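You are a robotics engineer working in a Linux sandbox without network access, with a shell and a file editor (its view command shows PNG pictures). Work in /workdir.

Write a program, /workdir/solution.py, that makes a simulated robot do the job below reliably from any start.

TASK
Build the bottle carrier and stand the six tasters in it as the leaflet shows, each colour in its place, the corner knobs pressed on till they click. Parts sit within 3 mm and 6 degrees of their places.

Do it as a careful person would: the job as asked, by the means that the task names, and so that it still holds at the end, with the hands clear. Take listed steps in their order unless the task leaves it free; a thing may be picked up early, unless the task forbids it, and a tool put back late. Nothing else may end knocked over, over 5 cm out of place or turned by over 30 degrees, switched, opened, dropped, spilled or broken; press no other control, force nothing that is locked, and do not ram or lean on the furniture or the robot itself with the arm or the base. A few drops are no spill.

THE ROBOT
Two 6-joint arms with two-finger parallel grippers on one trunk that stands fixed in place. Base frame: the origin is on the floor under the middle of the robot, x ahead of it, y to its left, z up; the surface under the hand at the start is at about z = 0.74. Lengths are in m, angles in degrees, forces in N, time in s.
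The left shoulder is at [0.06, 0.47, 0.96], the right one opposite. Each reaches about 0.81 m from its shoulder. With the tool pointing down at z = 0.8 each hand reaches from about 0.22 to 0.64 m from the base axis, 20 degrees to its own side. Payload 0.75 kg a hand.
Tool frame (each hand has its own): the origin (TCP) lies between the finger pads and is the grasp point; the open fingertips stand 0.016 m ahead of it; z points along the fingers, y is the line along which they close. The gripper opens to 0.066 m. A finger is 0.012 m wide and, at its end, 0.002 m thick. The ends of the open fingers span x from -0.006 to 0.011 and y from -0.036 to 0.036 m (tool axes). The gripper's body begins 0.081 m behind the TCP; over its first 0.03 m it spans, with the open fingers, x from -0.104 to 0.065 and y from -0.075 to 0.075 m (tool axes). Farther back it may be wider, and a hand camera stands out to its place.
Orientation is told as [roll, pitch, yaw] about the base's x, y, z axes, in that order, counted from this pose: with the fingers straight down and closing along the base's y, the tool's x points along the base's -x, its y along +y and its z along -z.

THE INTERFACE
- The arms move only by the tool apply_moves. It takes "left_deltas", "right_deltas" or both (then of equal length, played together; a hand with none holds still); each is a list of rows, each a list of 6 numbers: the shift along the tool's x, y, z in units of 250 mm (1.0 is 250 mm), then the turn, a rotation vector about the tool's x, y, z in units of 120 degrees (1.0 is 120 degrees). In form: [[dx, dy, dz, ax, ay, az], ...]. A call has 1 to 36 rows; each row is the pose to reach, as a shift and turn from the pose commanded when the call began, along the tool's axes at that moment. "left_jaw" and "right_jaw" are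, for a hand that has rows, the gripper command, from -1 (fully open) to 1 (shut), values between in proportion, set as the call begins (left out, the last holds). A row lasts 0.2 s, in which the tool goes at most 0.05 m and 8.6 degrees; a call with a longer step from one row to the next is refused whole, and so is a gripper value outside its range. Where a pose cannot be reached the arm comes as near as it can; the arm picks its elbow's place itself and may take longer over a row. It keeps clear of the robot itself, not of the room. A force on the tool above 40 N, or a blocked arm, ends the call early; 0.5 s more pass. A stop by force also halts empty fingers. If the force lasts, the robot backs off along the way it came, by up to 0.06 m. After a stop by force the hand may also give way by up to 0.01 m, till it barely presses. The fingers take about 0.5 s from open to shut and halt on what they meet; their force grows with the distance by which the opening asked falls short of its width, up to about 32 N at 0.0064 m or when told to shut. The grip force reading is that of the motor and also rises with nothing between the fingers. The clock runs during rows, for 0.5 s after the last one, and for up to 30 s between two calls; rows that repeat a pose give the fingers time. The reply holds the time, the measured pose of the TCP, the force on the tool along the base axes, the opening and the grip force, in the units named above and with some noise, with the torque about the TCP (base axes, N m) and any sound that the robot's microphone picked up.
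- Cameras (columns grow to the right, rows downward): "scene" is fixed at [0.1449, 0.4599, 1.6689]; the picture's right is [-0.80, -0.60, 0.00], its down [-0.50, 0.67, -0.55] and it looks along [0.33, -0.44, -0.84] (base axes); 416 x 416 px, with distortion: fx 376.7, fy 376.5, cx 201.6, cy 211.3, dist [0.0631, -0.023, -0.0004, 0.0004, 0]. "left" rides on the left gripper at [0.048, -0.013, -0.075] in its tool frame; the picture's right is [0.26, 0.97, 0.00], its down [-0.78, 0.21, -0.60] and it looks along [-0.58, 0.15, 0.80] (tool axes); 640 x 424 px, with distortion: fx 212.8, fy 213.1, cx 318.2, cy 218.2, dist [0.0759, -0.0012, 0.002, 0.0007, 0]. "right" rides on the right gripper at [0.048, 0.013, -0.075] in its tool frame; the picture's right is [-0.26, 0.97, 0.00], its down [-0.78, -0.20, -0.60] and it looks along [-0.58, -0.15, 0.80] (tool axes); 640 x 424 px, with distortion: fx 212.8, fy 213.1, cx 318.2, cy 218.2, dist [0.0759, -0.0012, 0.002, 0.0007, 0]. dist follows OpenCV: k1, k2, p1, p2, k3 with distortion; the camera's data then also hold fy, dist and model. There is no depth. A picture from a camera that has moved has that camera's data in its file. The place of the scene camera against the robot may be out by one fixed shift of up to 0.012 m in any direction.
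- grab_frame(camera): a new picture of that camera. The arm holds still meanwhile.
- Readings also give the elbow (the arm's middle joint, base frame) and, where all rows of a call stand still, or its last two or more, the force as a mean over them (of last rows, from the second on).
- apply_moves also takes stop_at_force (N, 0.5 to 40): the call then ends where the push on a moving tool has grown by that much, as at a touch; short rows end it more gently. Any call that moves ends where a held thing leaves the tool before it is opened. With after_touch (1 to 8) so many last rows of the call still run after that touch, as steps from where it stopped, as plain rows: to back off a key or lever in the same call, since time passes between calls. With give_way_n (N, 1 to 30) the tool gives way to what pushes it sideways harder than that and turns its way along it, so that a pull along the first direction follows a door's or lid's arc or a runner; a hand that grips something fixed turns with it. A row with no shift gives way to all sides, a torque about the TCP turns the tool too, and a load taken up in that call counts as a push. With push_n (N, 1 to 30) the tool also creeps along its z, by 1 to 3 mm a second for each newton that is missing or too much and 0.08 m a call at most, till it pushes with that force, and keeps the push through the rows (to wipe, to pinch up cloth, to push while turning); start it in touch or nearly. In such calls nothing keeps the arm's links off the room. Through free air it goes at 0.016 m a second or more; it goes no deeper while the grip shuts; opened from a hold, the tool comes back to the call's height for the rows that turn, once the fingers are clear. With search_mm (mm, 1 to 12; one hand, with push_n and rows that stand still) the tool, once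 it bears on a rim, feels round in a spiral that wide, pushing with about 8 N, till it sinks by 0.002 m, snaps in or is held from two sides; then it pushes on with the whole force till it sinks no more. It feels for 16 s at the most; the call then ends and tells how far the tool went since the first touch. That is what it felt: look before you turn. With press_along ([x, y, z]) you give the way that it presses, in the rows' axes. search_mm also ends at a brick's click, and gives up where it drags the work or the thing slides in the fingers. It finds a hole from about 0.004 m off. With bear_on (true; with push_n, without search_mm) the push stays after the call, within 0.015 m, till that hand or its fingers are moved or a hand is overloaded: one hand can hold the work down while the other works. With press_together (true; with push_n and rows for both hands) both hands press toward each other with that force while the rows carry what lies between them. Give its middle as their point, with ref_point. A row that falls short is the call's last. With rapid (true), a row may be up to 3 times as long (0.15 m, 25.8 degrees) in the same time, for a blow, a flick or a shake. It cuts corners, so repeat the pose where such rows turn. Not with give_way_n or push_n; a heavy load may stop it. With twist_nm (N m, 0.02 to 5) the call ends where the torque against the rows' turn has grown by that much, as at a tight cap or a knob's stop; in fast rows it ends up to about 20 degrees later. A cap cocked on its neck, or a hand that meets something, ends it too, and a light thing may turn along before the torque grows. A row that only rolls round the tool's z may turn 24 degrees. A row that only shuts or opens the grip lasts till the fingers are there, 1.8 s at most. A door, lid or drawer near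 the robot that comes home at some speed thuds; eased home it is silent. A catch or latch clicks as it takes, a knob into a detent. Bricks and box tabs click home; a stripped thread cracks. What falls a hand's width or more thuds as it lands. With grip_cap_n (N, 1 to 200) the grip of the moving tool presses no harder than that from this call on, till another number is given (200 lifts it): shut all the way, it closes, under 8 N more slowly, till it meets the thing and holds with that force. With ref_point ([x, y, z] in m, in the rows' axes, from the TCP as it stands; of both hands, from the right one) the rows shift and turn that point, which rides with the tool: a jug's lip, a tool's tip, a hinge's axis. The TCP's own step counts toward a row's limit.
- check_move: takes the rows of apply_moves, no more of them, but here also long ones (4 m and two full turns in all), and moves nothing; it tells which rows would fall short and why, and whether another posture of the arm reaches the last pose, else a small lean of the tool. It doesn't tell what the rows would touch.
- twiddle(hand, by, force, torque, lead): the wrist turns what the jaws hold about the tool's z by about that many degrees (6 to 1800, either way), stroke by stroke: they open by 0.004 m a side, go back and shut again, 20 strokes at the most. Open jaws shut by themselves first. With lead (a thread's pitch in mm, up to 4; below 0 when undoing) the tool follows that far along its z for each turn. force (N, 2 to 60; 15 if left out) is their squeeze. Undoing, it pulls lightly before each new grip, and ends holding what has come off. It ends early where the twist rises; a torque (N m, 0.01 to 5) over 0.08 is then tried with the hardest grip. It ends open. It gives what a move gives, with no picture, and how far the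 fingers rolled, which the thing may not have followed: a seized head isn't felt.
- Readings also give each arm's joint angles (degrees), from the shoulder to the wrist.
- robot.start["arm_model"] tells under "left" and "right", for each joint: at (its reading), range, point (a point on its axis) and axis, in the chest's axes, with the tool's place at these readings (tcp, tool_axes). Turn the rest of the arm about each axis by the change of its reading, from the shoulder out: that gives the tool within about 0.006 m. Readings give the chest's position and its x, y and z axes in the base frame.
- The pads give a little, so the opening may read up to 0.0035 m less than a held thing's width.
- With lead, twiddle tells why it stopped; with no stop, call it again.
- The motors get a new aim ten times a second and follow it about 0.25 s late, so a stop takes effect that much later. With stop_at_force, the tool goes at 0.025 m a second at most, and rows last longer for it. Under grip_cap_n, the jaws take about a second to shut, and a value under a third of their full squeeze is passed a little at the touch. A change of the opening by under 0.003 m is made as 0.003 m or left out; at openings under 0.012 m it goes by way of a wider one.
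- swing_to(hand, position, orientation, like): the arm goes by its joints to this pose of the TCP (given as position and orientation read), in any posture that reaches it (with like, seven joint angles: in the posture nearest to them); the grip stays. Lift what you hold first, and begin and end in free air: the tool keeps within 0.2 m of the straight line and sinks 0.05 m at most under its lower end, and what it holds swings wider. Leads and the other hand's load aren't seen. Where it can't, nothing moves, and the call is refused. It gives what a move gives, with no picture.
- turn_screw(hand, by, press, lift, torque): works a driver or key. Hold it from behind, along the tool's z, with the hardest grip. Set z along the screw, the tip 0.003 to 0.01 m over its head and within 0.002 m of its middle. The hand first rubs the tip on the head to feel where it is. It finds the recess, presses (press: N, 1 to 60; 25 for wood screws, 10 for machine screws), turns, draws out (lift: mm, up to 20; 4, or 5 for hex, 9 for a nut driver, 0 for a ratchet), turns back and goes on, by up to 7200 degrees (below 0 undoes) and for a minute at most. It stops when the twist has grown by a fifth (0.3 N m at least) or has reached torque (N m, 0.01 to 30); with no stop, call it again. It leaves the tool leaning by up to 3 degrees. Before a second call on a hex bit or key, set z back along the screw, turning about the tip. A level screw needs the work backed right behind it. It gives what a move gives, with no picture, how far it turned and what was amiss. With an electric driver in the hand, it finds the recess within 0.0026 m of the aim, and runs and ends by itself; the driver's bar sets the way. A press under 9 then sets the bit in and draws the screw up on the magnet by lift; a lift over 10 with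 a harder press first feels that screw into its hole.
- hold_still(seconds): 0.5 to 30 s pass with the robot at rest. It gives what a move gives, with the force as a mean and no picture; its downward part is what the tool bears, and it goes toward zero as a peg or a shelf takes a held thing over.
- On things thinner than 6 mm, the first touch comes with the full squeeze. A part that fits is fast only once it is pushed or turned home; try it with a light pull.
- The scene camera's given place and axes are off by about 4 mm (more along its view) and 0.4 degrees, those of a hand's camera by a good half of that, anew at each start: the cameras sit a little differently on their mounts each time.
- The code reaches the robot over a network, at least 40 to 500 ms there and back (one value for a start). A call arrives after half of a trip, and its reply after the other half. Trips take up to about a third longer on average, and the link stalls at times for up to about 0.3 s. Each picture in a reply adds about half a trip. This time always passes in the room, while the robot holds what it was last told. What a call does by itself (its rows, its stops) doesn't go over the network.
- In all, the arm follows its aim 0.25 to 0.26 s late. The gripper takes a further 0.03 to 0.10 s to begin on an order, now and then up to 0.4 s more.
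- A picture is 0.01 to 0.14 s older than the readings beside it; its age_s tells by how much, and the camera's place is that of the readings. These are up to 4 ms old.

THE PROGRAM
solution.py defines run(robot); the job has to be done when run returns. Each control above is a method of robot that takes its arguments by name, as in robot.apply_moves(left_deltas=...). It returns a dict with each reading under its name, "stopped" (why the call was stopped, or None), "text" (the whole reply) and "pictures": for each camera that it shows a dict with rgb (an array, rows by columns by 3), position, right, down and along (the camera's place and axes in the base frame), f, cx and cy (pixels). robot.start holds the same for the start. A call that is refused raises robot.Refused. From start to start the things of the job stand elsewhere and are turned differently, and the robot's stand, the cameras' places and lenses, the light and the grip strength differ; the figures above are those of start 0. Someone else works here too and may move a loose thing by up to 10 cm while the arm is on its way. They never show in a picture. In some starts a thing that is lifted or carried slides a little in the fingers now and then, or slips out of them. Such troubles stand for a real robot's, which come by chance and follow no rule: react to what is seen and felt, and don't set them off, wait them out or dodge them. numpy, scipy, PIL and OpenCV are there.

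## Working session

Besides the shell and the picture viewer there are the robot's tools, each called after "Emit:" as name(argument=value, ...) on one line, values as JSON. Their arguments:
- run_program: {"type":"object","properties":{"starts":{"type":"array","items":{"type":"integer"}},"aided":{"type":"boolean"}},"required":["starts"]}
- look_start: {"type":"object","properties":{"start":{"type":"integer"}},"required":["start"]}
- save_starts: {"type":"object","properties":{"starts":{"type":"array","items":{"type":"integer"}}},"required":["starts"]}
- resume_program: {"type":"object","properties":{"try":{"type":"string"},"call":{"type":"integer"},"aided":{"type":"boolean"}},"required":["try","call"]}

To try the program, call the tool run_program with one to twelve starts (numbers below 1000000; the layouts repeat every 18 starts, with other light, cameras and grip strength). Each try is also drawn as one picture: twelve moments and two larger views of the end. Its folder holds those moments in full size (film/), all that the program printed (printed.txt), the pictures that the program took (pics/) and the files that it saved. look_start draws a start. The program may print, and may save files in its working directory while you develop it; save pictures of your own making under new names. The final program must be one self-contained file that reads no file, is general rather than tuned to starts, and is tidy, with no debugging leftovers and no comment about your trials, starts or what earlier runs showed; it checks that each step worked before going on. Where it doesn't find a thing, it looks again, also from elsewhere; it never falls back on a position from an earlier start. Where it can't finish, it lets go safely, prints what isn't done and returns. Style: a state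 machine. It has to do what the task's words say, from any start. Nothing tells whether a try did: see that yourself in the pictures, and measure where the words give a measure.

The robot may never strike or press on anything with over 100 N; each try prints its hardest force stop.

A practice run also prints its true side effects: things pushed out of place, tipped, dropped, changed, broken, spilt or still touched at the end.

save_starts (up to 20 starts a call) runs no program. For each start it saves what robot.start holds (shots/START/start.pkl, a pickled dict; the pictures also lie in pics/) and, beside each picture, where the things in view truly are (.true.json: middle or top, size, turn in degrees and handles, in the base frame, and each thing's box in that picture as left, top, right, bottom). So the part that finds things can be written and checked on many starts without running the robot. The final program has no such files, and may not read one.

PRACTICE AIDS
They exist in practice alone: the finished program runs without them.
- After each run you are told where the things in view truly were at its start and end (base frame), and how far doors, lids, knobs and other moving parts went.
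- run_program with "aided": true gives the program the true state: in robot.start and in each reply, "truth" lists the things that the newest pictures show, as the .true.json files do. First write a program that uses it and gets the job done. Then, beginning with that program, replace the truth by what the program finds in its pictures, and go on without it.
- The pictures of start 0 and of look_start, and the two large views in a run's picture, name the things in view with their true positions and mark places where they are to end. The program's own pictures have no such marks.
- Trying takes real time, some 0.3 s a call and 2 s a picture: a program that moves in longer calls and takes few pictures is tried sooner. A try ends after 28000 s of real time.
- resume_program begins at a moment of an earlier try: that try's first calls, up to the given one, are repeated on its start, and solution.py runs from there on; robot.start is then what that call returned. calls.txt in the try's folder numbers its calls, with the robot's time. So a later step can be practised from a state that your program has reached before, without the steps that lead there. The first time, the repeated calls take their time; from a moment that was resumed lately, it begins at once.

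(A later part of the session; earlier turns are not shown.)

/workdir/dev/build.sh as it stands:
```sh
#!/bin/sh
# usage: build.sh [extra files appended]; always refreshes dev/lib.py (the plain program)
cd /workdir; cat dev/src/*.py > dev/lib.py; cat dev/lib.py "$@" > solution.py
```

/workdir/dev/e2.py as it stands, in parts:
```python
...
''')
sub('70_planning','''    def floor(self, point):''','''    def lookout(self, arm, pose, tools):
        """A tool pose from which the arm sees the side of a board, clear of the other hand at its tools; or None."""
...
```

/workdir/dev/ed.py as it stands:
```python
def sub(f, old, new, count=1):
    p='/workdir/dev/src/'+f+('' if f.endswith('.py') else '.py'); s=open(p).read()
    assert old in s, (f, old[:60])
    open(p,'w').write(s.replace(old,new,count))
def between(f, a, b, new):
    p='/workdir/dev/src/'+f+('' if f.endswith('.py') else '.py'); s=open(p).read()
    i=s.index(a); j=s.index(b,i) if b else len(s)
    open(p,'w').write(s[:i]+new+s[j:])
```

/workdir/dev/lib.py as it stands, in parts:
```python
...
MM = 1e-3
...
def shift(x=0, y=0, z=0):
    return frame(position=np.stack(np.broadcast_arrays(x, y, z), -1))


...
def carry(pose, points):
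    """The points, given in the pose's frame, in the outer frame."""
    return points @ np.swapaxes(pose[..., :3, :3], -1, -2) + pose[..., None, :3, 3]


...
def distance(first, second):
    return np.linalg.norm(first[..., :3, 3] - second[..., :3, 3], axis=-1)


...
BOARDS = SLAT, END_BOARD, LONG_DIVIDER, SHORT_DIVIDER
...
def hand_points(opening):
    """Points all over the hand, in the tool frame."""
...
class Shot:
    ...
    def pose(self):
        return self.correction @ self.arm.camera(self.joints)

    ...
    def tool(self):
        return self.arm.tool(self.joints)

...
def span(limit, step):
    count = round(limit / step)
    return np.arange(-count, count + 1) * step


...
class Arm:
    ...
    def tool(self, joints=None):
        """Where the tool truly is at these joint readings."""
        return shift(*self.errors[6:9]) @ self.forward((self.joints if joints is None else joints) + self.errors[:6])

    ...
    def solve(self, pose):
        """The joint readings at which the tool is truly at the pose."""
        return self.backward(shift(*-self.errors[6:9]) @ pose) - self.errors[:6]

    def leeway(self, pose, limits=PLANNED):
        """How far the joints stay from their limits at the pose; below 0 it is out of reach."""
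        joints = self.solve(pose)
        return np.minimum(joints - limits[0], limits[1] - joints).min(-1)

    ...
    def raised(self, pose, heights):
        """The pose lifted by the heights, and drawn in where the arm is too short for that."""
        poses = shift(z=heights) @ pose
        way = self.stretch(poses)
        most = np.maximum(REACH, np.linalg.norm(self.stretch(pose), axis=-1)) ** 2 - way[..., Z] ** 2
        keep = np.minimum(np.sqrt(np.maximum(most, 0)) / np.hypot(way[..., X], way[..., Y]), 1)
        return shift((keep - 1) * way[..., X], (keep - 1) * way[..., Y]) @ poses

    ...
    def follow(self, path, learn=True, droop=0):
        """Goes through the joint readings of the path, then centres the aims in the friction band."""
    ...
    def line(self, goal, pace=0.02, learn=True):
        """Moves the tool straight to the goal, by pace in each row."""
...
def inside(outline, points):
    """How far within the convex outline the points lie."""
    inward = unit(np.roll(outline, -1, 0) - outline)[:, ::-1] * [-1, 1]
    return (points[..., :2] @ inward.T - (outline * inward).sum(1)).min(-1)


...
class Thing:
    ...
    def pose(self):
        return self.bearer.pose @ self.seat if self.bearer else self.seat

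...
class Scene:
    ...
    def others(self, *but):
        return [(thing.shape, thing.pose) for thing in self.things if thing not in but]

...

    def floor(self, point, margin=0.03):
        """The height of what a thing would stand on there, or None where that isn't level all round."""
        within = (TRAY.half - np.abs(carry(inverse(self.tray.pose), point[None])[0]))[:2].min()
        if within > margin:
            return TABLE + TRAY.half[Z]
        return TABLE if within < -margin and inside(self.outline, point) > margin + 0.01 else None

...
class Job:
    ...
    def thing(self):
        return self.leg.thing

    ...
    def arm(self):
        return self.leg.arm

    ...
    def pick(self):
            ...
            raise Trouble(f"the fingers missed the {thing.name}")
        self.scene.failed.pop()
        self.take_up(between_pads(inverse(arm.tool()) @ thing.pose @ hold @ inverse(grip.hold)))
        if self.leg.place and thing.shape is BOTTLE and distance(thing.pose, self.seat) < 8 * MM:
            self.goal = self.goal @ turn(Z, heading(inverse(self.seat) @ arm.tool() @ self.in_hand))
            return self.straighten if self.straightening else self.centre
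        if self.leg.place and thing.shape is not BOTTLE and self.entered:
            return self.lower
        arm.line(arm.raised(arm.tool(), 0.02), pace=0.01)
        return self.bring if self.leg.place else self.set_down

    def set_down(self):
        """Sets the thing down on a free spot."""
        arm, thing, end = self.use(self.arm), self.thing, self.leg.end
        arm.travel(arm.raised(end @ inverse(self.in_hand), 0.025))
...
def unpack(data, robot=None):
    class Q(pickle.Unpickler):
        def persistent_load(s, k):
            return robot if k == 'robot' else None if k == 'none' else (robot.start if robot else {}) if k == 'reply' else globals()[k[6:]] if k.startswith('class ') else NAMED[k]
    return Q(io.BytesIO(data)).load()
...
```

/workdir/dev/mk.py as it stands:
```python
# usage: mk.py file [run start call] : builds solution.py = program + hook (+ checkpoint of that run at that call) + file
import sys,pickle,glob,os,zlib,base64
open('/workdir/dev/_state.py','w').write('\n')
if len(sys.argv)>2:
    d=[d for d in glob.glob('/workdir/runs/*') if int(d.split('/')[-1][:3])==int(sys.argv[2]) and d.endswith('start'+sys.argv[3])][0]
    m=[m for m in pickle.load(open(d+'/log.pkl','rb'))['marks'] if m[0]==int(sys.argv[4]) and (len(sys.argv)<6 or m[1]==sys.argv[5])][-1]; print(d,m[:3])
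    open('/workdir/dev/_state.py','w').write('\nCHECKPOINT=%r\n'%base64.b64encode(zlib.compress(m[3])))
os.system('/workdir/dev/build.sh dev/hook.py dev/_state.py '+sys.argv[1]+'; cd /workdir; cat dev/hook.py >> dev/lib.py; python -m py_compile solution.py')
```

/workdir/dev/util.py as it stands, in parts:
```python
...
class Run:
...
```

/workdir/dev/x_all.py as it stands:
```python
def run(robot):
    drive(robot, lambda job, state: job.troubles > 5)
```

```bash
cd /workdir; sed -n 274,284p runs/049_start99/said.txt | cut -c1-200; echo; sed -n 322,329p runs/049_start99/said.txt | cut -c1-200; echo; sed -n 172,181p runs/049_start105/said.txt | cut -c1-200; cd dev; python legs.py 49 99 bottle; cat src/10_geometry.py | sed -n 1,140p; sed -n 325,455p src/80_job.py
```

```text
  pic229 n731 [-0.3  1.4  2.3  0.   0.6 -0.3]  B0.64 [ 0.2 -0.3 -0. ] H0.64  F -2.0 T dz1 t0
[733 check red bottle l pic230]
  seated 0.64 [ 0.7  0.5 -0.1  0.  -0.  -0. ]
[740 choose red bottle l pic232]
[740 pick yellow bottle r pic232]
  find_again pic232 0.99 135 [-0.8  0.6  2.3 -1.5  0.5 -0. ]
  find_again pic233 0.94 118 [ 0.7  0.3 -0.6  0.2 -0.9 -0. ]
  find_again pic233 0.97 250 [-0.4 -0.1  0.3 -0.1  0.5 -0. ]
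TROUBLE pick something is in the right hand's way
[749 recover yellow bottle r pic234]
[757 survey yellow bottle r pic234]

[896 pick red bottle r pic277]
  find_again pic277 0.66 105 [ 1.9 -3.5  1.5 -3.2 -1.7 -0. ]
  find_again pic278 0.62 176 [ 0.6 -0.4  0.   0.4 -0.2  0. ]
  find_again pic278 0.61 281 [-0.5  0.8 -0.3  0.2  0.1 -0. ]
[909 bring red bottle r pic279]
TROUBLE bring the right arm didn't get there: stopped in row 4 (right hand): the held thing left the tool; the commanded pose is now the measured one
[910 recover red bottle r pic279]
[920 survey red bottle r pic279]

[513 check short divider l pic184]
  seated 0.84 [ 0.1 -0.1 -0.2 -0.1  0.1 -0.1]
[520 choose short divider l pic186]
[520 pick knob r pic186]
  find_again pic186 0.99 89 [ 0.1 -0.4 -0.6 -0.5  0.1 -0. ]
TROUBLE pick the knob isn't where it was
[526 recover knob r pic188]
[534 survey knob r pic188]
[570 take_stock knob r pic205]
[575 choose knob r pic207]
643 pic 208 green bottle r cost 4.2 [ 508. -223.  798.] 0 tool 24 -> [410.  70. 802.] 0 tool 24 PLACE
683 pic 217 red bottle r cost 5.6 [ 582. -100.  799.] 1 tool 16 -> [340. -50. 788.] 0 tool 16 
705 pic 223 red bottle l cost 2.7 [339. -50. 788.] 1 tool 8 -> [427. 174. 802.] 0 tool 8 PLACE
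740 pic 232 yellow bottle r cost 6.7 [658. -95. 788.] 1 tool 32 -> [419. 122. 802.] 0 tool 32 PLACE
799 pic 253 yellow bottle r cost 7.1 [658. -95. 788.] 1 tool 40 -> [419. 122. 802.] 0 tool 40 PLACE
836 pic 262 green bottle r cost 5.2 [ 579. -200.  798.] 0 tool 0 -> [340. -50. 788.] 0 tool 0 
860 pic 268 green bottle l cost 2.7 [340. -51. 788.] 1 tool 8 -> [375. 182. 802.] 0 tool 8 PLACE
896 pic 277 red bottle r cost 7.1 [604. -11. 799.] 1 tool 40 -> [359.  79. 802.] 0 tool 40 PLACE
962 pic 298 red bottle r cost 7.1 [604. -14. 799.] 1 tool 40 -> [359.  79. 802.] 0 tool 40 PLACE
1024 pic 310 red bottle l cost 2.5 [361.  79. 802.] 0 tool 0 -> [358.  78. 802.] 0 tool 0 PLACE
1046 pic 315 red bottle l cost 2.5 [356.  78. 802.] 0 tool 0 -> [358.  79. 802.] 0 tool 0 PLACE
1112 pic 339 yellow bottle r cost 11.0 [ 306. -184.  762.] 90 tool 3 -> [340. -50. 762.] 90 tool 3 
1133 pic 345 yellow bottle r cost 8.4 [339. -50. 763.] 89 tool 41 -> [340. -50. 788.] 0 tool 48 
1155 pic 351 yellow bottle l cost 2.7 [341. -51. 788.] 1 tool 8 -> [367. 131. 802.] 0 tool 8 PLACE
"""Builds the bottle carrier and stands the six tasters in it.

Everything is found with the hand cameras, by fitting the edges of shape models to the pictures.
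The carrier's base serves as the gauge on which each arm learns the errors of its own readings.
Poses are 4 x 4 matrices in the base frame; lengths are in m and angles in rad.
"""
from collections import namedtuple
from copy import copy
from functools import cache, cached_property
from itertools import product

import cv2
import numpy as np
from scipy import ndimage
from scipy.optimize import least_squares
from scipy.spatial.transform import Rotation

MM = 1e-3
DEG = np.pi / 180
TABLE = 0.74
X, Y, Z = 0, 1, 2
UP = np.array([0.0, 0.0, 1.0])
CHANCE = np.random.default_rng(0)


class Trouble(Exception):
    """A step did not work out."""


# ---------------------------------------------------------------- poses

def frame(rotation=np.eye(3), position=(0, 0, 0)):
    rotation, position = np.asarray(rotation, float), np.asarray(position, float)
    pose = np.zeros(np.broadcast_shapes(rotation.shape[:-2], position.shape[:-1]) + (4, 4))
    pose[..., :3, :3], pose[..., :3, 3], pose[..., 3, 3] = rotation, position, 1
    return pose


def shift(x=0, y=0, z=0):
    return frame(position=np.stack(np.broadcast_arrays(x, y, z), -1))


def turn(axis, angle):
    pose = frame(position=np.zeros(np.shape(angle) + (3,)))
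    i, j = (axis + 1) % 3, (axis + 2) % 3
    pose[..., i, i] = pose[..., j, j] = np.cos(angle)
    pose[..., j, i], pose[..., i, j] = np.sin(angle), -np.sin(angle)
    return pose


def inverse(pose):
    back = np.swapaxes(pose[..., :3, :3], -1, -2)
    return frame(back, -(back @ pose[..., :3, 3:])[..., 0])


def carry(pose, points):
    """The points, given in the pose's frame, in the outer frame."""
    return points @ np.swapaxes(pose[..., :3, :3], -1, -2) + pose[..., None, :3, 3]


def motion(vector):
    """The pose for a shift and a rotation vector."""
    vector = np.array(vector, float)
    return frame(Rotation.from_rotvec(vector[..., 3:]).as_matrix(), vector[..., :3])


def gap(start, end):
    """Shift and rotation vector from one pose to another, in the axes of the first."""
    step = inverse(start) @ end
    return np.concatenate([step[..., :3, 3], Rotation.from_matrix(step[..., :3, :3]).as_rotvec()], -1)


def unit(vector):
    return vector / np.maximum(np.linalg.norm(vector, axis=-1, keepdims=True), 1e-12)


def along(axis, position):
    """A pose at the position whose z is the given axis."""
    axis = unit(np.asarray(axis, float))
    first = unit(np.cross(np.eye(3)[np.abs(axis).argmin()], axis))
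    return frame(np.column_stack([first, np.cross(axis, first), axis]), position)


def on_table(x, y, yaw=0):
    return shift(x, y, TABLE) @ turn(Z, yaw)


def heading(pose):
    return np.arctan2(pose[1, 0], pose[0, 0])


def upright(pose):
    return pose[Z, Z] > np.cos(10 * DEG)


def distance(first, second):
    return np.linalg.norm(first[..., :3, 3] - second[..., :3, 3], axis=-1)


def spread(shifts, turns):
    """Six standard deviations from mm and degrees, each given as one number or three."""
    return np.r_[np.broadcast_to(shifts, 3) * MM, np.broadcast_to(turns, 3) * DEG]


DOWN = turn(Y, np.pi)

        for arm in self.arms:
            spots = np.array(SURVEY[arm.side])
            spots += CHANCE.uniform(-1, 1, spots.shape) * (0.03, 0.03, 30) * bool(self.surveys)
            self.views[arm] = self.pictures(arm, [arm.viewpoint(np.array([x, y, TABLE]), 0.25, yaw * DEG)
                                                  for x, y, yaw in spots])
        self.surveys += 1
        return self.take_stock if self.scene.load_of(self.scene.base) else self.calibrate

    def calibrate(self):
        """Finds the bare base, and lets both arms learn their errors on it."""
        calibration, shots = self.calibration, self.views[self.left]
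        for arm in self.arms:
            if arm not in calibration.fingers:
                calibration.see_fingers(self.views[arm])
        calibration.forget_base()
        base = find_base(shots)
        for guess in slab_guesses(shots, BASE, ("base",)):
            if base is None:
                base = find_base(self.look_round(self.left, guess[:3, 3], GAUGING[::3]))
        if base is None:
            raise Trouble("the base doesn't show")
        calibration.new_spot(base)
        self.gauge_both(self.left, self.right)
        self.base_placed = False
        return self.take_stock

    def take_stock(self):
        """Finds all the things in the pictures of the last survey."""
        scene, left, right = self.scene, self.views[self.left], self.views[self.right]
        scene.outline = table_outline(left + right)
        self.find_slab(scene.rack, left, lambda: find_rack(left, scene.laden(scene.rack)))
        self.find_slab(scene.tray, right, lambda: find_tray(right, [(RACK, scene.rack.pose), (BASE, scene.base.pose)]))
        if scene.load_of(scene.base):
            self.seek_carrier(self.left)
        for thing in [thing for thing in scene.loose if thing.shape not in BOARDS]:
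            views = open_views(left + right, thing.shape, thing.pose, scene.others(thing, scene.tray), 4)
            found = fit(thing.shape, thing.pose, views, spread(3, (3, 3, 0.01)), others=scene.others(thing))
            if not (found.score > 0.72 if thing.shape is KNOB else
                    found.score > 0.55 and colour_of(found.pose, views) == thing.name):
                scene.things.remove(thing)
        for shots in (right, right + left):
            scene.things += [Thing(colour_of(bottle.pose, shots), bottle.pose)
                             for bottle in find_bottles(shots, scene.others(), scene.lacking(BOTTLE))]
            scene.things += [Thing("knob", knob.pose)
                             for knob in find_knobs(shots, scene.others(), scene.outline, scene.lacking(KNOB))]
        for thing in scene.loose:
            if not thing.bearer:
                scene.set_free(thing, thing.pose)
        complete = sorted(thing.name for thing in scene.loose) == sorted(place.name for place in scene.vacant)
        self.vain_surveys = 0 if complete else self.vain_surveys + 1
        return self.survey if 0 < self.vain_surveys < 3 else self.choose

    def place_base(self):
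        """Draws the base by a post to where both arms can work on it; first takes things out of its way."""
        scene = self.scene
        path, blocking = scene.base_path(self.left, self.right)
        leg = scene.way_aside(self.arms, blocking, [(BASE, pose) for pose in path[::3]])
        if leg:
            self.follow_leg(leg)
            return self.pick
        if len(path) == 1 or self.drags > 3:
            if (scene.base.pose[:3, 3] - self.right.shoulder) @ scene.base.pose[:3, Y] < 0:
                scene.base.put(scene.base.pose @ turn(Z, np.pi))
            self.base_placed = True
            return self.choose
        arm, hold = scene.drag_hold(self.arms, path)
        self.use(arm).jaws(DRAG_OPENING)
        arm.travel(shift(z=0.035) @ scene.base.pose @ hold)
        self.find_carrier([arm.picture()])
        arm.line(scene.base.pose @ hold, pace=0.01)
        if not 0.016 < arm.jaws(0) < 0.022:
            raise Trouble("the fingers missed the base's post")
        self.drags += 1
        arm.follow(arm.solve(path @ hold))
        self.calibration.new_spot(arm.tool() @ inverse(hold))
        arm.jaws(DRAG_OPENING)
        self.withdraw(arm)
        self.views = {arm: [] for arm in self.arms}
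        self.gauge_both(self.right, self.left)
        return self.place_base

    # ---- states: moving one thing

    def choose(self):
        """Picks the next thing, where it goes and how it gets there."""
        if self.giving_up:
            return self.finish
        if self.pending:
            return self.pending
        if not self.base_placed:
            return self.place_base
        if not self.scene.vacant:
            return self.review
        leg = self.scene.next_leg(self.arms)
        if not leg:
            return self.shove
        self.follow_leg(leg)
        self.attempts = 0
        return self.pick

    def shove(self):
        """Pushes a bottle that lies where no hand can take it along the table, with the shut fingertips."""
        thing, arm, tools = self.scene.way_to_shove(self.arms)
        self.troubles += 1
        self.use(arm).jaws(0)
        arm.travel(arm.raised(tools[0], 0.04))
        self.find_again(thing, [arm.picture()])
        self.scene.things.remove(thing)
        arm.settle(tools[0], 2 * MM)
        arm.line(tools[-1], pace=0.005, learn=False)
        arm.line(tools[-2], learn=False)
        self.withdraw(arm)
        return self.survey

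    def pick(self):
        arm, thing, grip = self.use(self.arm), self.thing, self.leg.grip
        hold = inverse(thing.pose) @ self.leg.start @ grip.hold
        arm.jaws(opening_for(grip))
        arm.travel(arm.raised(thing.pose @ hold, 0.07))
        shots = [arm.picture()]
        self.find_again(thing, shots)
        arm.line(arm.raised(thing.pose @ hold, 0.028))
        shots.append(arm.picture())
        self.find_again(thing, shots[1:])
        found = self.find_again(thing, shots)
        if thing.shape is BOTTLE and colour_of(thing.pose, shots) not in (thing.name, None):
            raise Trouble(f"this is no {thing.name}")
        if thing.shape is KNOB and right_side_up(thing.pose, shots) < -0.9:
            flipped = fit(KNOB, thing.pose @ DOWN, shots, spread(3, (2, 2, 0.01)), others=self.scene.others(thing))
            if flipped.score > found.score:
                self.scene.set_free(thing, flipped.pose)
```

```bash
cd /workdir/dev; cp -r src /tmp/src_049
cat > e_tmp.py <<'E'
from ed import *
sub('70_planning', '''    def floor(self, point, margin=0.03):''', '''    def inland(self, arm, thing, width):
        """Tool poses that draw a thing which has just been lifted away from the table's edge, lest it fall off."""
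        ways = np.array(list(product(span(0.09, 0.03), span(0.09, 0.03), (0, 0.02, 0.05))))
        tools = shift(*np.multiply.outer(ways.T, np.linspace(0, 1, 6))) @ arm.tool()
        cost = (np.maximum(0.08 - inside(self.outline, thing.pose[:3, 3] + ways), 0)
                + 0.2 * np.linalg.norm(ways, axis=1) + 0.3 * ways[:, Z])
        points, solids = np.vstack([hand_points(width), *arm.load]), self.others(thing)
        for path in tools[np.argsort(cost)]:
            if distance(path[0], path[-1]) == 0:
                break
            swept = np.vstack([path, arm.raised(path[-1], np.arange(1, 6) * 0.02)])
            room = self.room(carry(swept, points), solids, thing.pose[X, 3])
            if room.min() >= min(room[0], 8 * MM) and arm.leeway(swept).min() > 0:
                return path[1:]
        return []

    def floor(self, point, margin=0.03):''')
sub('80_job', '''        arm.line(arm.raised(arm.tool(), 0.02), pace=0.01)
        return self.bring if self.leg.place else self.set_down
''', '''        arm.line(arm.raised(arm.tool(), 0.02), pace=0.01)
        path = [] if thing.shape in BOARDS else self.scene.inland(arm, thing, grip.width)
        if len(path):
            arm.follow(arm.solve(path), learn=False)
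        return self.bring if self.leg.place else self.set_down
''')
E
python e_tmp.py; ./build.sh >/dev/null; cat hook.py >> lib.py; grep -n "def inside" -A12 lib.py; grep -n "def span" -A5 lib.py; grep -n "def table_outline" -A22 lib.py
cat > t_x.py <<'E'
from util import *
for d in sorted(glob.glob('/workdir/runs/04[5-9]*')):
    n,st=d.split('/')[-1].split('_start'); R=Run(int(n),int(st),final=False); M=R.log['marks']
    for a,m in zip(M,M[1:]):
        if a[1]=='pick' and m[1] in('bring','set_down'):
            j=unpack(m[3])[0]
            if j.thing.shape in BOARDS: continue
            e=inside(j.scene.outline,j.thing.pose[:3,3])
            if e<.08:
                t=time.time(); p=j.scene.inland(j.arm,j.thing,j.leg.grip.width)
                print(n,st,j.thing.name[:6],j.arm.side[0],(j.thing.pose[:3,3]*1e3).round(),round(e*1e3),'->',((p[-1]-j.arm.tool())[:3,3]*1e3).round() if len(p) else None, round(time.time()-t,1))
E
OMP_NUM_THREADS=1 python t_x.py
```

```text
1017:def inside(outline, points):
1018-    """How far within the convex outline the points lie."""
1019-    inward = unit(np.roll(outline, -1, 0) - outline)[:, ::-1] * [-1, 1]
1020-    return (points[..., :2] @ inward.T - (outline * inward).sum(1)).min(-1)
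1021-
1022-
1023-def rings(*sizes):
1024-    """Points on circles about z, each given as (radius, z) in mm."""
1025-    return np.array([(r * np.cos(a), r * np.sin(a), z) for r, z in sizes for a in np.arange(6) * 60 * DEG]) * MM
1026-
1027-
1028-def axes_at(*slopes, step):
1029-    """Directions all round, at these angles from straight up; all in degrees."""
539:def span(limit, step):
540-    count = round(limit / step)
541-    return np.arange(-count, count + 1) * step
542-
543-
544-def merit_of(found):
1008:def table_outline(shots):
1009-    """The corners of the table top, as far as the arms can work on it."""
1010-    grid = table_grid(4 * MM, 0)[:, :, 0]
1011-    grey = ndimage.binary_opening(share(shots, "table", grid, unless="vivid") > 0.5, np.ones((3, 3)))
1012-    labels, _ = ndimage.label(grey)
1013-    large = np.bincount(labels.ravel())[labels] > 150
1014-    return cv2.convexHull(grid[grey & large][:, :2].astype(np.float32))[:, 0].astype(float)
1015-
1016-
1017-def inside(outline, points):
1018-    """How far within the convex outline the points lie."""
1019-    inward = unit(np.roll(outline, -1, 0) - outline)[:, ::-1] * [-1, 1]
1020-    return (points[..., :2] @ inward.T - (outline * inward).sum(1)).min(-1)
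1021-
1022-
1023-def rings(*sizes):
1024-    """Points on circles about z, each given as (radius, z) in mm."""
1025-    return np.array([(r * np.cos(a), r * np.sin(a), z) for r, z in sizes for a in np.arange(6) * 60 * DEG]) * MM
1026-
1027-
1028-def axes_at(*slopes, step):
1029-    """Directions all round, at these angles from straight up; all in degrees."""
1030-    return [(turn(Z, yaw * DEG) @ turn(Y, slope * DEG))[:3, 2]
045 50 knob r [ 444. -375.  759.] 47 -> [ 0. 30.  0.] 0.0
045 50 knob r [ 252. -319.  747.] 0 -> [90. 90. 50.] 0.1
045 50 red bo r [ 290. -115.  759.] 38 -> [ 60. -30.   0.] 0.0
045 50 red bo r [ 297. -109.  759.] 45 -> [30.  0.  0.] 0.0
045 50 red bo l [ 297. -110.  791.] 45 -> [30.  0.  0.] 0.0
045 50 yellow r [ 293. -374.  789.] 40 -> [60. 30.  0.] 0.0
045 50 red bo r [ 277. -208.  761.] 25 -> [60.  0.  0.] 0.0
045 50 red bo r [ 323. -125.  762.] 71 -> [30.  0.  0.] 0.0
045 50 red bo r [ 326. -123.  791.] 74 -> [30.  0.  0.] 0.0
045 59 knob r [ 355. -312.  748.] 43 -> [60. 30.  0.] 0.0
045 59 green  r [ 346. -196.  789.] 34 -> [60.  0.  0.] 0.0
045 59 green  l [385. -33. 789.] 73 -> None 0.0
045 59 red bo r [ 691. -356.  787.] 71 -> [ 0. 30.  0.] 0.0
045 60 knob r [ 291. -248.  750.] 40 -> [30.  0.  0.] 0.0
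045 60 knob r [ 289. -166.  749.] 39 -> [30.  0. 20.] 0.1
045 60 knob r [ 328. -337.  756.] 35 -> [30. 30.  0.] 0.0
045 60 knob r [ 605. -336.  751.] 36 -> [30. 60. 50.] 0.1
045 60 knob r [ 301. -256.  750.] 50 -> [ 30. -30.   0.] 0.0
045 60 green  r [ 510. -305.  805.] 67 -> [ 0. 30.  0.] 0.0
045 60 green  l [305. -96. 790.] 56 -> [30. 30. 20.] 0.0
045 60 red bo r [ 299. -166.  762.] 50 -> [30.  0. 20.] 0.0
045 60 red bo r [ 294. -108.  790.] 45 -> [30.  0.  0.] 0.0
045 65 knob r [ 371. -157.  747.] 72 -> None 0.0
045 65 knob r [ 363. -222.  749.] 62 -> [30.  0.  0.] 0.0
045 65 knob r [ 342. -139.  747.] 43 -> [ 30. -30.   0.] 0.0
045 65 knob l [ 341. -138.  751.] 41 -> [60. 30.  0.] 0.0
045 65 green  l [354. -76. 792.] 56 -> [30.  0.  0.] 0.0
045 65 red bo r [ 361. -312.  785.] 59 -> [30.  0. 20.] 0.0
045 74 knob r [ 300. -210.  748.] 50 -> [30.  0.  0.] 0.0
045 74 knob r [ 326. -281.  753.] 74 -> None 0.0
045 74 knob r [ 326. -342.  754.] 73 -> [30.  0.  0.] 0.0
045 74 red bo r [ 365. -406.  801.] 62 -> [ 0. 30.  0.] 0.0
045 74 yellow r [ 623. -424.  791.] 44 -> [ 0. 30.  0.] 0.0
045 74 red bo r [ 287. -420.  791.] 21 -> [60. 30.  0.] 0.0
046 79 knob r [ 677. -347.  747.] 77 -> None 0.0
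046 79 yellow r [ 398. -378.  800.] 46 -> [ 0. 30.  0.] 0.0
046 79 yellow r [ 516. -392.  798.] 32 -> [ 0. 60.  0.] 0.0
046 79 red bo r [ 346. -223.  789.] 48 -> [30.  0.  0.] 0.0
046 81 knob l [351. -68. 749.] 55 -> [30.  0.  0.] 0.0
046 81 knob l [366. -10. 749.] 70 -> None 0.0
046 81 green  r [ 508. -223.  801.] 49 -> [ 0. 30.  0.] 0.0
046 81 green  l [339. -49. 790.] 43 -> [30.  0.  0.] 0.0
046 81 green  r [ 577. -200.  801.] 72 -> [ 0. 30.  0.] 0.0
046 81 yellow r [ 306. -183.  761.] 7 -> [90.  0.  0.] 0.0
046 81 yellow r [341. -49. 761.] 45 -> [30.  0.  0.] 0.0
046 81 yellow l [339. -48. 791.] 43 -> [30.  0.  0.] 0.0
046 82 knob r [ 368. -365.  757.] 64 -> [-30.  30.   0.] 0.0
046 82 knob r [ 332. -198.  749.] 79 -> None 0.0
046 82 yellow r [ 565. -398.  797.] 35 -> [ 0. 60.  0.] 0.0
046 82 red bo r [ 311. -380.  790.] 49 -> [30. 30.  0.] 0.0
046 82 yellow r [ 438. -357.  800.] 74 -> [ 0. 30.  0.] 0.0
046 82 red bo r [ 311. -269.  789.] 55 -> [30.  0.  0.] 0.0
046 84 knob r [ 427. -305.  753.] 63 -> [ 0. 30.  0.] 0.0
046 84 knob r [ 403. -291.  751.] 52 -> [30. 30. 20.] 0.0
046 84 knob r [ 401. -289.  754.] 50 -> [30.  0.  0.] 0.0
046 84 knob l [400. -20. 754.] 53 -> [30.  0. 20.] 0.0
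046 84 knob l [402. -24. 749.] 55 -> None 0.1
046 84 red bo l [ 406. -100.  787.] 58 -> None 0.0
046 84 yellow r [ 402. -321.  789.] 47 -> [30. 30.  0.] 0.0
046 84 red bo r [ 395. -179.  788.] 45 -> [30.  0. 20.] 0.0
046 84 yellow r [ 525. -300.  796.] 68 -> None 0.0
046 84 green  r [ 718. -298.  788.] 68 -> None 0.0
046 84 green  l [401. -48. 791.] 54 -> [30. 30.  0.] 0.0
046 90 knob r [ 308. -230.  748.] 54 -> [30.  0. 20.] 0.0
046 90 knob r [ 326. -309.  753.] 71 -> [30.  0.  0.] 0.0
046 90 knob r [ 319. -376.  753.] 45 -> [30. 60.  0.] 0.0
046 90 red bo r [ 288. -165.  789.] 35 -> [60.  0.  0.] 0.0
046 90 yellow r [ 625. -384.  790.] 39 -> [ 0. 60.  0.] 0.0
046 90 green  r [ 547. -376.  800.] 46 -> [ 0. 30.  0.] 0.0
047 76 knob r [ 301. -195.  748.] 50 -> [30.  0. 50.] 0.1
047 76 knob r [ 326. -143.  754.] 75 -> None 0.0
047 76 knob l [ 297. -123.  748.] 47 -> [30. 30. 20.] 0.0
047 76 yellow r [ 419. -359.  798.] 65 -> [ 0. 30.  0.] 0.0
047 76 green  r [ 614. -393.  788.] 31 -> [ 0. 60.  0.] 0.0
047 76 red bo r [ 296. -123.  791.] 46 -> [30.  0.  0.] 0.0
047 80 knob r [ 301. -165.  748.] 54 -> [30.  0.  0.] 0.0
047 80 knob r [ 312. -110.  747.] 66 -> [30.  0.  0.] 0.0
047 80 yellow r [ 331. -304.  790.] 72 -> [ 0. 30.  0.] 0.0
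047 80 knob r [ 296. -230.  747.] 49 -> [30.  0.  0.] 0.0
047 80 red bo r [ 479. -316.  799.] 60 -> [ 0. 30.  0.] 0.0
047 80 green  r [ 313. -109.  789.] 67 -> [30.  0.  0.] 0.0
047 80 yellow r [ 689. -330.  758.] 46 -> [ 0. 30.  0.] 0.0
047 80 yellow r [ 309. -112.  790.] 63 -> [30.  0.  0.] 0.0
047 85 knob r [ 490. -258.  758.] 60 -> [30. 30.  0.] 0.0
047 85 knob r [ 395. -257.  757.] 61 -> [ 0. 30.  0.] 0.0
047 85 knob r [ 317. -127.  748.] 65 -> [30.  0.  0.] 0.0
047 85 red bo r [ 306. -254.  791.] 51 -> [30. 30.  0.] 0.0
047 85 yellow r [ 285. -188.  790.] 32 -> [60.  0.  0.] 0.0
047 87 knob r [ 527. -435.  758.] 42 -> [ 0. 30. 20.] 0.0
047 87 knob r [ 376. -424.  759.] 52 -> [ 0. 30.  0.] 0.0
047 87 knob r [ 282. -349.  749.] 32 -> [60.  0.  0.] 0.0
047 87 knob l [295. -66. 748.] 47 -> [30.  0. 20.] 0.0
047 87 yellow r [ 616. -434.  789.] 44 -> [ 0. 30.  0.] 0.0
047 88 knob r [ 279. -166.  748.] 35 -> [60.  0.  0.] 0.0
047 88 knob r [ 317. -307.  755.] 73 -> [30.  0.  0.] 0.0
047 88 green  r [ 513. -384.  802.] 46 -> [ 0. 30.  0.] 0.0
047 88 yellow r [ 355. -387.  801.] 40 -> [ 0. 60.  0.] 0.0
048 78 knob r [ 289. -166.  748.] 41 -> [60.  0. 50.] 0.1
048 78 knob r [ 292. -247.  748.] 42 -> [30.  0. 20.] 0.0
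048 78 knob r [ 328. -337.  756.] 31 -> [ 0. 60. 20.] 0.0
048 78 knob r [ 605. -335.  750.] 37 -> [ 0. 30. 20.] 0.1
048 78 knob r [ 297. -260.  749.] 47 -> [30.  0. 50.] 0.1
048 78 green  r [ 511. -305.  803.] 66 -> [ 0. 30.  0.] 0.0
048 78 green  l [302. -96. 790.] 54 -> [30. 30. 20.] 0.0
048 86 knob r [ 444. -375.  758.] 50 -> [ 0. 30.  0.] 0.0
048 86 knob r [ 252. -318.  746.] 0 -> [60. 60. 50.] 0.1
048 86 red bo r [ 290. -114.  762.] 39 -> [ 30. -30.   0.] 0.0
048 86 red bo l [ 298. -108.  792.] 48 -> [30.  0.  0.] 0.0
048 86 yellow r [ 292. -372.  791.] 37 -> [60. 30.  0.] 0.0
048 86 red bo r [ 277. -208.  761.] 26 -> [60.  0.  0.] 0.0
048 86 red bo r [ 309. -139.  760.] 58 -> [30.  0.  0.] 0.0
048 86 red bo r [ 309. -141.  789.] 59 -> [30.  0.  0.] 0.0
048 86 green  l [ 312. -136.  790.] 60 -> [30.  0.  0.] 0.0
048 89 green  r [ 305. -330.  793.] 38 -> [30. 60.  0.] 0.0
048 89 yellow r [ 466. -320.  800.] 48 -> [ 0. 30.  0.] 0.0
048 89 red bo r [ 262. -206.  761.] 8 -> [90.  0.  0.] 0.0
048 89 red bo r [296. -94. 760.] 43 -> [30.  0.  0.] 0.0
048 89 red bo r [296. -94. 792.] 43 -> [60.  0.  0.] 0.0
048 91 knob r [ 321. -191.  751.] 73 -> None 0.0
048 91 yellow r [ 306. -268.  789.] 58 -> [30.  0.  0.] 0.0
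048 91 green  r [ 444. -304.  801.] 76 -> None 0.0
048 91 red bo l [290. -95. 789.] 41 -> [60. 30.  0.] 0.0
048 91 yellow r [ 294. -112.  790.] 45 -> [30.  0.  0.] 0.0
048 93 knob r [ 386. -255.  759.] 69 -> [ 0. 30.  0.] 0.0
048 93 knob r [ 294. -247.  749.] 42 -> [60. 30.  0.] 0.0
048 93 knob r [ 606. -257.  750.] 67 -> [ 0. 30.  0.] 0.0
048 93 yellow l [310. -70. 790.] 58 -> [30.  0. 20.] 0.0
048 93 yellow r [ 296. -274.  792.] 44 -> [60. 30.  0.] 0.0
049 104 knob r [ 444. -375.  759.] 47 -> [ 0. 30.  0.] 0.0
049 104 knob r [ 252. -318.  747.] 0 -> [90. 90. 50.] 0.1
049 105 knob r [ 526. -435.  758.] 43 -> [ 0. 30. 20.] 0.0
049 105 knob r [ 282. -348.  748.] 34 -> [60.  0.  0.] 0.0
049 105 knob r [ 470. -406.  759.] 72 -> None 0.0
049 105 knob l [294. -66. 747.] 46 -> [30.  0. 20.] 0.0
049 105 yellow r [ 615. -434.  788.] 45 -> [ 0. 30.  0.] 0.0
049 111 knob r [ 385. -255.  758.] 69 -> [ 0. 30.  0.] 0.0
049 111 knob r [ 294. -247.  748.] 42 -> [60. 30.  0.] 0.0
049 111 knob r [ 607. -257.  748.] 67 -> [ 0. 30.  0.] 0.0
049 111 yellow l [310. -70. 790.] 59 -> [30.  0. 20.] 0.0
049 111 yellow r [ 296. -274.  792.] 44 -> [60. 30.  0.] 0.0
049 99 knob l [352. -68. 749.] 54 -> [30.  0.  0.] 0.0
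049 99 knob l [365. -10. 748.] 68 -> None 0.0
049 99 green  r [ 507. -223.  802.] 49 -> [ 0. 30.  0.] 0.0
049 99 red bo l [339. -50. 792.] 41 -> [60. 30.  0.] 0.0
049 99 green  r [ 579. -201.  802.] 71 -> [-30.  30.   0.] 0.0
049 99 green  l [339. -50. 791.] 42 -> [60. 30.  0.] 0.0
049 99 yellow r [ 307. -183.  760.] 9 -> [90.  0. 20.] 0.0
049 99 yellow r [340. -50. 760.] 44 -> [30.  0.  0.] 0.0
049 99 yellow l [340. -50. 791.] 44 -> [60. 30.  0.] 0.0
```

```bash
cd /workdir/dev; cat > e_tmp.py <<'E'
from ed import *
sub('70_planning', 'np.linspace(0, 1, 6))) @ arm.tool()', 'np.linspace(0, 1, 8))) @ arm.tool()')
sub('70_planning', '''            if room.min() >= min(room[0], 8 * MM) and arm.leeway(swept).min() > 0:
''', '''            least = np.minimum(room[0] + np.arange(len(room)) * 1.5 * MM, 8 * MM)
            if np.all(room >= least) and arm.leeway(swept).min() > 0:
''')
E
python e_tmp.py; ./build.sh >/dev/null; cat hook.py >> lib.py; OMP_NUM_THREADS=1 python t_x.py > /tmp/o.txt; wc -l /tmp/o.txt; grep None /tmp/o.txt | awk '{print}' | cut -c1-70; grep -E "252\.|262\.|306\. -183" /tmp/o.txt; cd ..; python dev/mk.py dev/x_all.py
```

```text
149 /tmp/o.txt
045 59 green  l [385. -33. 789.] 73 -> None 0.0
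045 59 red bo r [ 691. -356.  787.] 71 -> None 0.0
045 65 knob r [ 371. -157.  747.] 72 -> None 0.0
045 74 knob r [ 326. -281.  753.] 74 -> None 0.0
046 79 knob r [ 677. -347.  747.] 77 -> None 0.0
046 81 knob l [366. -10. 749.] 70 -> None 0.0
046 82 knob r [ 332. -198.  749.] 79 -> None 0.0
046 84 knob l [402. -24. 749.] 55 -> None 0.2
046 84 red bo l [ 406. -100.  787.] 58 -> None 0.1
046 84 yellow r [ 525. -300.  796.] 68 -> None 0.0
046 84 green  r [ 718. -298.  788.] 68 -> None 0.0
047 76 knob r [ 326. -143.  754.] 75 -> None 0.0
048 78 knob r [ 297. -260.  749.] 47 -> None 0.2
048 91 knob r [ 321. -191.  751.] 73 -> None 0.0
048 91 green  r [ 444. -304.  801.] 76 -> None 0.0
049 105 knob r [ 470. -406.  759.] 72 -> None 0.0
049 99 knob l [365. -10. 748.] 68 -> None 0.0
045 50 knob r [ 252. -319.  747.] 0 -> [30. 60. 20.] 0.2
046 81 yellow r [ 306. -183.  761.] 7 -> [90.  0.  0.] 0.0
048 86 knob r [ 252. -318.  746.] 0 -> [30. 60. 20.] 0.2
048 89 red bo r [ 262. -206.  761.] 8 -> [90.  0.  0.] 0.0
049 104 knob r [ 252. -318.  747.] 0 -> [30. 60. 20.] 0.2
```

Emit:
run_program(starts=[122,102,108,107,118], aided=true)

```text
start 122: the program ran to its end; ended at 2961 s after 1132 calls; force stops 0; side effects: none; picture: runs/050_start122/film.png
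truly, at the start (base frame, m): carrier base middle [0.45, 0.026, 0.782], turned 68.0 degrees; side slat middle [0.301, 0.32, 0.765], turned -87.0 degrees; side slat middle [0.337, 0.322, 0.765], turned -87.0 degrees; side slat middle [0.373, 0.324, 0.765], turned -87.0 degrees; side slat middle [0.409, 0.326, 0.765], turned -87.0 degrees; long divider middle [0.445, 0.328, 0.772], turned -87.0 degrees; short divider middle [0.481, 0.33, 0.772], turned -87.0 degrees; short divider middle [0.517, 0.332, 0.772], turned -87.0 degrees; end board middle [0.553, 0.334, 0.78], turned -87.0 degrees; end board middle [0.589, 0.336, 0.78], turned -87.0 degrees; berry taster bottle middle [0.29, -0.114, 0.762], turned -128.0 degrees; ginger taster bottle middle [0.292, -0.373, 0.788], turned 59.0 degrees; lime taster bottle middle [0.692, -0.28, 0.762], turned -90.0 degrees; lime taster bottle middle [0.418, -0.231, 0.798], turned 130.0 degrees; ginger taster bottle middle [0.538, -0.342, 0.798], turned -34.0 degrees; berry taster bottle middle [0.276, -0.208, 0.762], turned 93.0 degrees
truly, at the end (base frame, m): carrier base middle [0.358, 0.046, 0.782], turned 60.0 degrees; side slat middle [0.405, 0.018, 0.769], turned -120.0 degrees; side slat middle [0.312, 0.072, 0.769], turned -120.0 degrees; side slat middle [0.405, 0.018, 0.799], turned -120.0 degrees; side slat middle [0.311, 0.073, 0.799], turned -120.0 degrees; long divider middle [0.358, 0.046, 0.776], turned -120.0 degrees; short divider middle [0.346, 0.023, 0.776], turned -30.0 degrees; short divider middle [0.372, 0.069, 0.776], turned 150.0 degrees; end board middle [0.399, 0.115, 0.784], turned -30.0 degrees; end board middle [0.318, -0.025, 0.784], turned -30.0 degrees; berry taster bottle middle [0.408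, 0.077, 0.802], turned -123.0 degrees; ginger taster bottle middle [0.336, 0.06, 0.802], turned -33.0 degrees; lime taster bottle middle [0.362, 0.104, 0.802], turned 121.0 degrees; lime taster bottle middle [0.354, -0.012, 0.802], turned 130.0 degrees; ginger taster bottle middle [0.382, 0.032, 0.802], turned 176.0 degrees; berry taster bottle middle [0.308, 0.014, 0.802], turned 66.0 degrees

start 102: the program ran to its end; ended at 2960 s after 1162 calls; force stops 0; side effects: none; picture: runs/050_start102/film.png
truly, at the start (base frame, m): carrier base middle [0.479, 0.083, 0.782], turned 66.0 degrees; side slat middle [0.394, 0.339, 0.765], turned -87.0 degrees; side slat middle [0.43, 0.341, 0.765], turned -87.0 degrees; side slat middle [0.466, 0.343, 0.765], turned -87.0 degrees; side slat middle [0.502, 0.344, 0.765], turned -87.0 degrees; long divider middle [0.538, 0.346, 0.772], turned -87.0 degrees; short divider middle [0.574, 0.348, 0.772], turned -87.0 degrees; short divider middle [0.61, 0.35, 0.772], turned -87.0 degrees; end board middle [0.646, 0.352, 0.78], turned -87.0 degrees; end board middle [0.682, 0.354, 0.78], turned -87.0 degrees; berry taster bottle middle [0.408, -0.107, 0.788], turned -49.0 degrees; ginger taster bottle middle [0.523, -0.307, 0.798], turned 154.0 degrees; lime taster bottle middle [0.715, -0.306, 0.788], turned -165.0 degrees; lime taster bottle middle [0.56, -0.181, 0.798], turned -176.0 degrees; ginger taster bottle middle [0.647, -0.215, 0.798], turned 97.0 degrees; berry taster bottle middle [0.394, -0.186, 0.788], turned -169.0 degrees
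truly, at the end (base frame, m): carrier base middle [0.437, 0.116, 0.782], turned 89.0 degrees; side slat middle [0.491, 0.116, 0.769], turned -91.0 degrees; side slat middle [0.383, 0.118, 0.769], turned -91.0 degrees; side slat middle [0.491, 0.116, 0.799], turned -91.0 degrees; side slat middle [0.382, 0.117, 0.799], turned -91.0 degrees; long divider middle [0.437, 0.116, 0.776], turned -91.0 degrees; short divider middle [0.437, 0.142, 0.776], turned 1.0 degrees; short divider middle [0.437, 0.09, 0.776], turned -1.0 degrees; end board middle [0.437, 0.197, 0.784], turned 179.0 degrees; end board middle [0.436, 0.036, 0.784], turned -1.0 degrees; berry taster bottle middle [0.464, 0.167, 0.802], turned -139.0 degrees; ginger taster bottle middle [0.41, 0.117, 0.802], turned -42.0 degrees; lime taster bottle middle [0.412, 0.168, 0.802], turned -137.0 degrees; lime taster bottle middle [0.464, 0.063, 0.802], turned -41.0 degrees; ginger taster bottle middle [0.462, 0.115, 0.802], turned -8.0 degrees; berry taster bottle middle [0.409, 0.063, 0.802], turned -139.0 degrees

start 108: the program ran to its end; ended at 2246 s after 1013 calls; force stops 0; side effects: none; picture: runs/050_start108/film.png
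truly, at the start (base frame, m): carrier base middle [0.419, 0.043, 0.782], turned 22.0 degrees; side slat middle [0.332, 0.337, 0.765], turned -90.0 degrees; side slat middle [0.368, 0.337, 0.765], turned -90.0 degrees; side slat middle [0.404, 0.337, 0.765], turned -90.0 degrees; side slat middle [0.44, 0.336, 0.765], turned -90.0 degrees; long divider middle [0.476, 0.336, 0.772], turned -90.0 degrees; short divider middle [0.512, 0.336, 0.772], turned -90.0 degrees; short divider middle [0.548, 0.336, 0.772], turned -90.0 degrees; end board middle [0.584, 0.336, 0.78], turned -90.0 degrees; end board middle [0.62, 0.336, 0.78], turned -90.0 degrees; berry taster bottle middle [0.625, -0.239, 0.788], turned 167.0 degrees; ginger taster bottle middle [0.465, -0.302, 0.798], turned 130.0 degrees; lime taster bottle middle [0.425, -0.23, 0.798], turned -108.0 degrees; ginger taster bottle middle [0.621, -0.387, 0.788], turned -149.0 degrees; berry taster bottle middle [0.286, -0.166, 0.788], turned 64.0 degrees; corner knob middle [0.305, -0.231, 0.748], turned -2.0 degrees
truly, at the end (base frame, m): carrier base middle [0.36, 0.044, 0.782], turned 2.0 degrees; side slat middle [0.359, 0.098, 0.769], turned 1.0 degrees; side slat middle [0.361, -0.01, 0.769], turned 1.0 degrees; side slat middle [0.358, 0.099, 0.799], turned 2.0 degrees; side slat middle [0.362, -0.01, 0.799], turned 2.0 degrees; long divider middle [0.36, 0.045, 0.776], turned 2.0 degrees; short divider middle [0.387, 0.045, 0.776], turned -88.0 degrees; short divider middle [0.334, 0.044, 0.776], turned 92.0 degrees; end board middle [0.28, 0.042, 0.784], turned 91.0 degrees; end board middle [0.441, 0.046, 0.784], turned 92.0 degrees; berry taster bottle middle [0.413, 0.02, 0.802], turned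 -177.0 degrees; ginger taster bottle middle [0.358, 0.069, 0.802], turned -170.0 degrees; lime taster bottle middle [0.309, 0.017, 0.802], turned 40.0 degrees; lime taster bottle middle [0.413, 0.07, 0.802], turned -63.0 degrees; ginger taster bottle middle [0.361, 0.017, 0.802], turned -148.0 degrees; berry taster bottle middle [0.306, 0.07, 0.802], turned -27.0 degrees

start 107: the program ran to its end; ended at 3258 s after 1211 calls; force stops 0; side effects: none; picture: runs/050_start107/film.png
truly, at the start (base frame, m): carrier base middle [0.49, 0.146, 0.782], turned -134.0 degrees; side slat middle [0.315, 0.374, 0.765], turned -88.0 degrees; side slat middle [0.351, 0.375, 0.765], turned -88.0 degrees; side slat middle [0.387, 0.377, 0.765], turned -88.0 degrees; side slat middle [0.423, 0.378, 0.765], turned -88.0 degrees; long divider middle [0.459, 0.38, 0.772], turned -88.0 degrees; short divider middle [0.495, 0.381, 0.772], turned -88.0 degrees; short divider middle [0.531, 0.382, 0.772], turned -88.0 degrees; end board middle [0.567, 0.384, 0.78], turned -88.0 degrees; end board middle [0.603, 0.385, 0.78], turned -88.0 degrees; berry taster bottle middle [0.535, -0.257, 0.798], turned -56.0 degrees; ginger taster bottle middle [0.461, -0.327, 0.798], turned -25.0 degrees; lime taster bottle middle [0.301, -0.335, 0.788], turned 91.0 degrees; lime taster bottle middle [0.578, -0.108, 0.798], turned -80.0 degrees; ginger taster bottle middle [0.625, -0.287, 0.788], turned -156.0 degrees; berry taster bottle middle [0.258, -0.211, 0.762], turned -88.0 degrees
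truly, at the end (base frame, m): carrier base middle [0.353, 0.065, 0.782], turned -118.0 degrees; side slat middle [0.401, 0.039, 0.769], turned -118.0 degrees; side slat middle [0.305, 0.09, 0.769], turned -118.0 degrees; side slat middle [0.401, 0.039, 0.799], turned -118.0 degrees; side slat middle [0.306, 0.09, 0.799], turned -118.0 degrees; long divider middle [0.353, 0.065, 0.776], turned -118.0 degrees; short divider middle [0.341, 0.042, 0.776], turned 150.0 degrees; short divider middle [0.365, 0.088, 0.776], turned -27.0 degrees; end board middle [0.391, 0.136, 0.784], turned -28.0 degrees; end board middle [0.315, -0.007, 0.784], turned -28.0 degrees; berry taster bottle middle [0.401, 0.098, 0.802], turned 169.0 degrees; ginger taster bottle middle [0.376, 0.052, 0.802], turned 4.0 degrees; lime taster bottle middle [0.352, 0.007, 0.802], turned 91.0 degrees; lime taster bottle middle [0.354, 0.123, 0.802], turned -20.0 degrees; ginger taster bottle middle [0.33, 0.077, 0.802], turned -125.0 degrees; berry taster bottle middle [0.305, 0.031, 0.802], turned 101.0 degrees
pick: the right arm didn't get there: stopped in row 6 (right hand): the held thing left the tool; the commanded pose is now the measured one

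start 118: the program ran to its end; ended at 2387 s after 1023 calls; force stops 0; side effects: none; picture: runs/050_start118/film.png
truly, at the start (base frame, m): carrier base middle [0.425, 0.036, 0.782], turned -24.0 degrees; side slat middle [0.29, 0.326, 0.765], turned -89.0 degrees; side slat middle [0.326, 0.327, 0.765], turned -89.0 degrees; side slat middle [0.362, 0.328, 0.765], turned -89.0 degrees; side slat middle [0.398, 0.329, 0.765], turned -89.0 degrees; long divider middle [0.434, 0.329, 0.772], turned -89.0 degrees; short divider middle [0.47, 0.33, 0.772], turned -89.0 degrees; short divider middle [0.506, 0.331, 0.772], turned -89.0 degrees; end board middle [0.542, 0.332, 0.78], turned -89.0 degrees; end board middle [0.578, 0.332, 0.78], turned -89.0 degrees; berry taster bottle middle [0.616, -0.24, 0.788], turned -12.0 degrees; ginger taster bottle middle [0.436, -0.35, 0.798], turned -79.0 degrees; lime taster bottle middle [0.51, -0.312, 0.798], turned 138.0 degrees; lime taster bottle middle [0.427, -0.245, 0.798], turned 92.0 degrees; ginger taster bottle middle [0.563, -0.39, 0.798], turned -55.0 degrees; berry taster bottle middle [0.306, -0.264, 0.788], turned 178.0 degrees
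truly, at the end (base frame, m): carrier base middle [0.359, 0.061, 0.782], turned 6.0 degrees; side slat middle [0.354, 0.115, 0.769], turned 6.0 degrees; side slat middle [0.365, 0.007, 0.769], turned 6.0 degrees; side slat middle [0.353, 0.115, 0.799], turned 6.0 degrees; side slat middle [0.365, 0.007, 0.799], turned 6.0 degrees; long divider middle [0.359, 0.061, 0.776], turned 6.0 degrees; short divider middle [0.385, 0.064, 0.776], turned 94.0 degrees; short divider middle [0.333, 0.058, 0.776], turned 97.0 degrees; end board middle [0.279, 0.053, 0.784], turned 96.0 degrees; end board middle [0.439, 0.071, 0.784], turned 97.0 degrees; berry taster bottle middle [0.304, 0.081, 0.802], turned -147.0 degrees; ginger taster bottle middle [0.362, 0.035, 0.802], turned -33.0 degrees; lime taster bottle middle [0.31, 0.029, 0.802], turned 138.0 degrees; lime taster bottle middle [0.408, 0.094, 0.802], turned -43.0 degrees; ginger taster bottle middle [0.357, 0.087, 0.802], turned 170.0 degrees; berry taster bottle middle [0.415, 0.04, 0.802], turned 27.0 degrees
```

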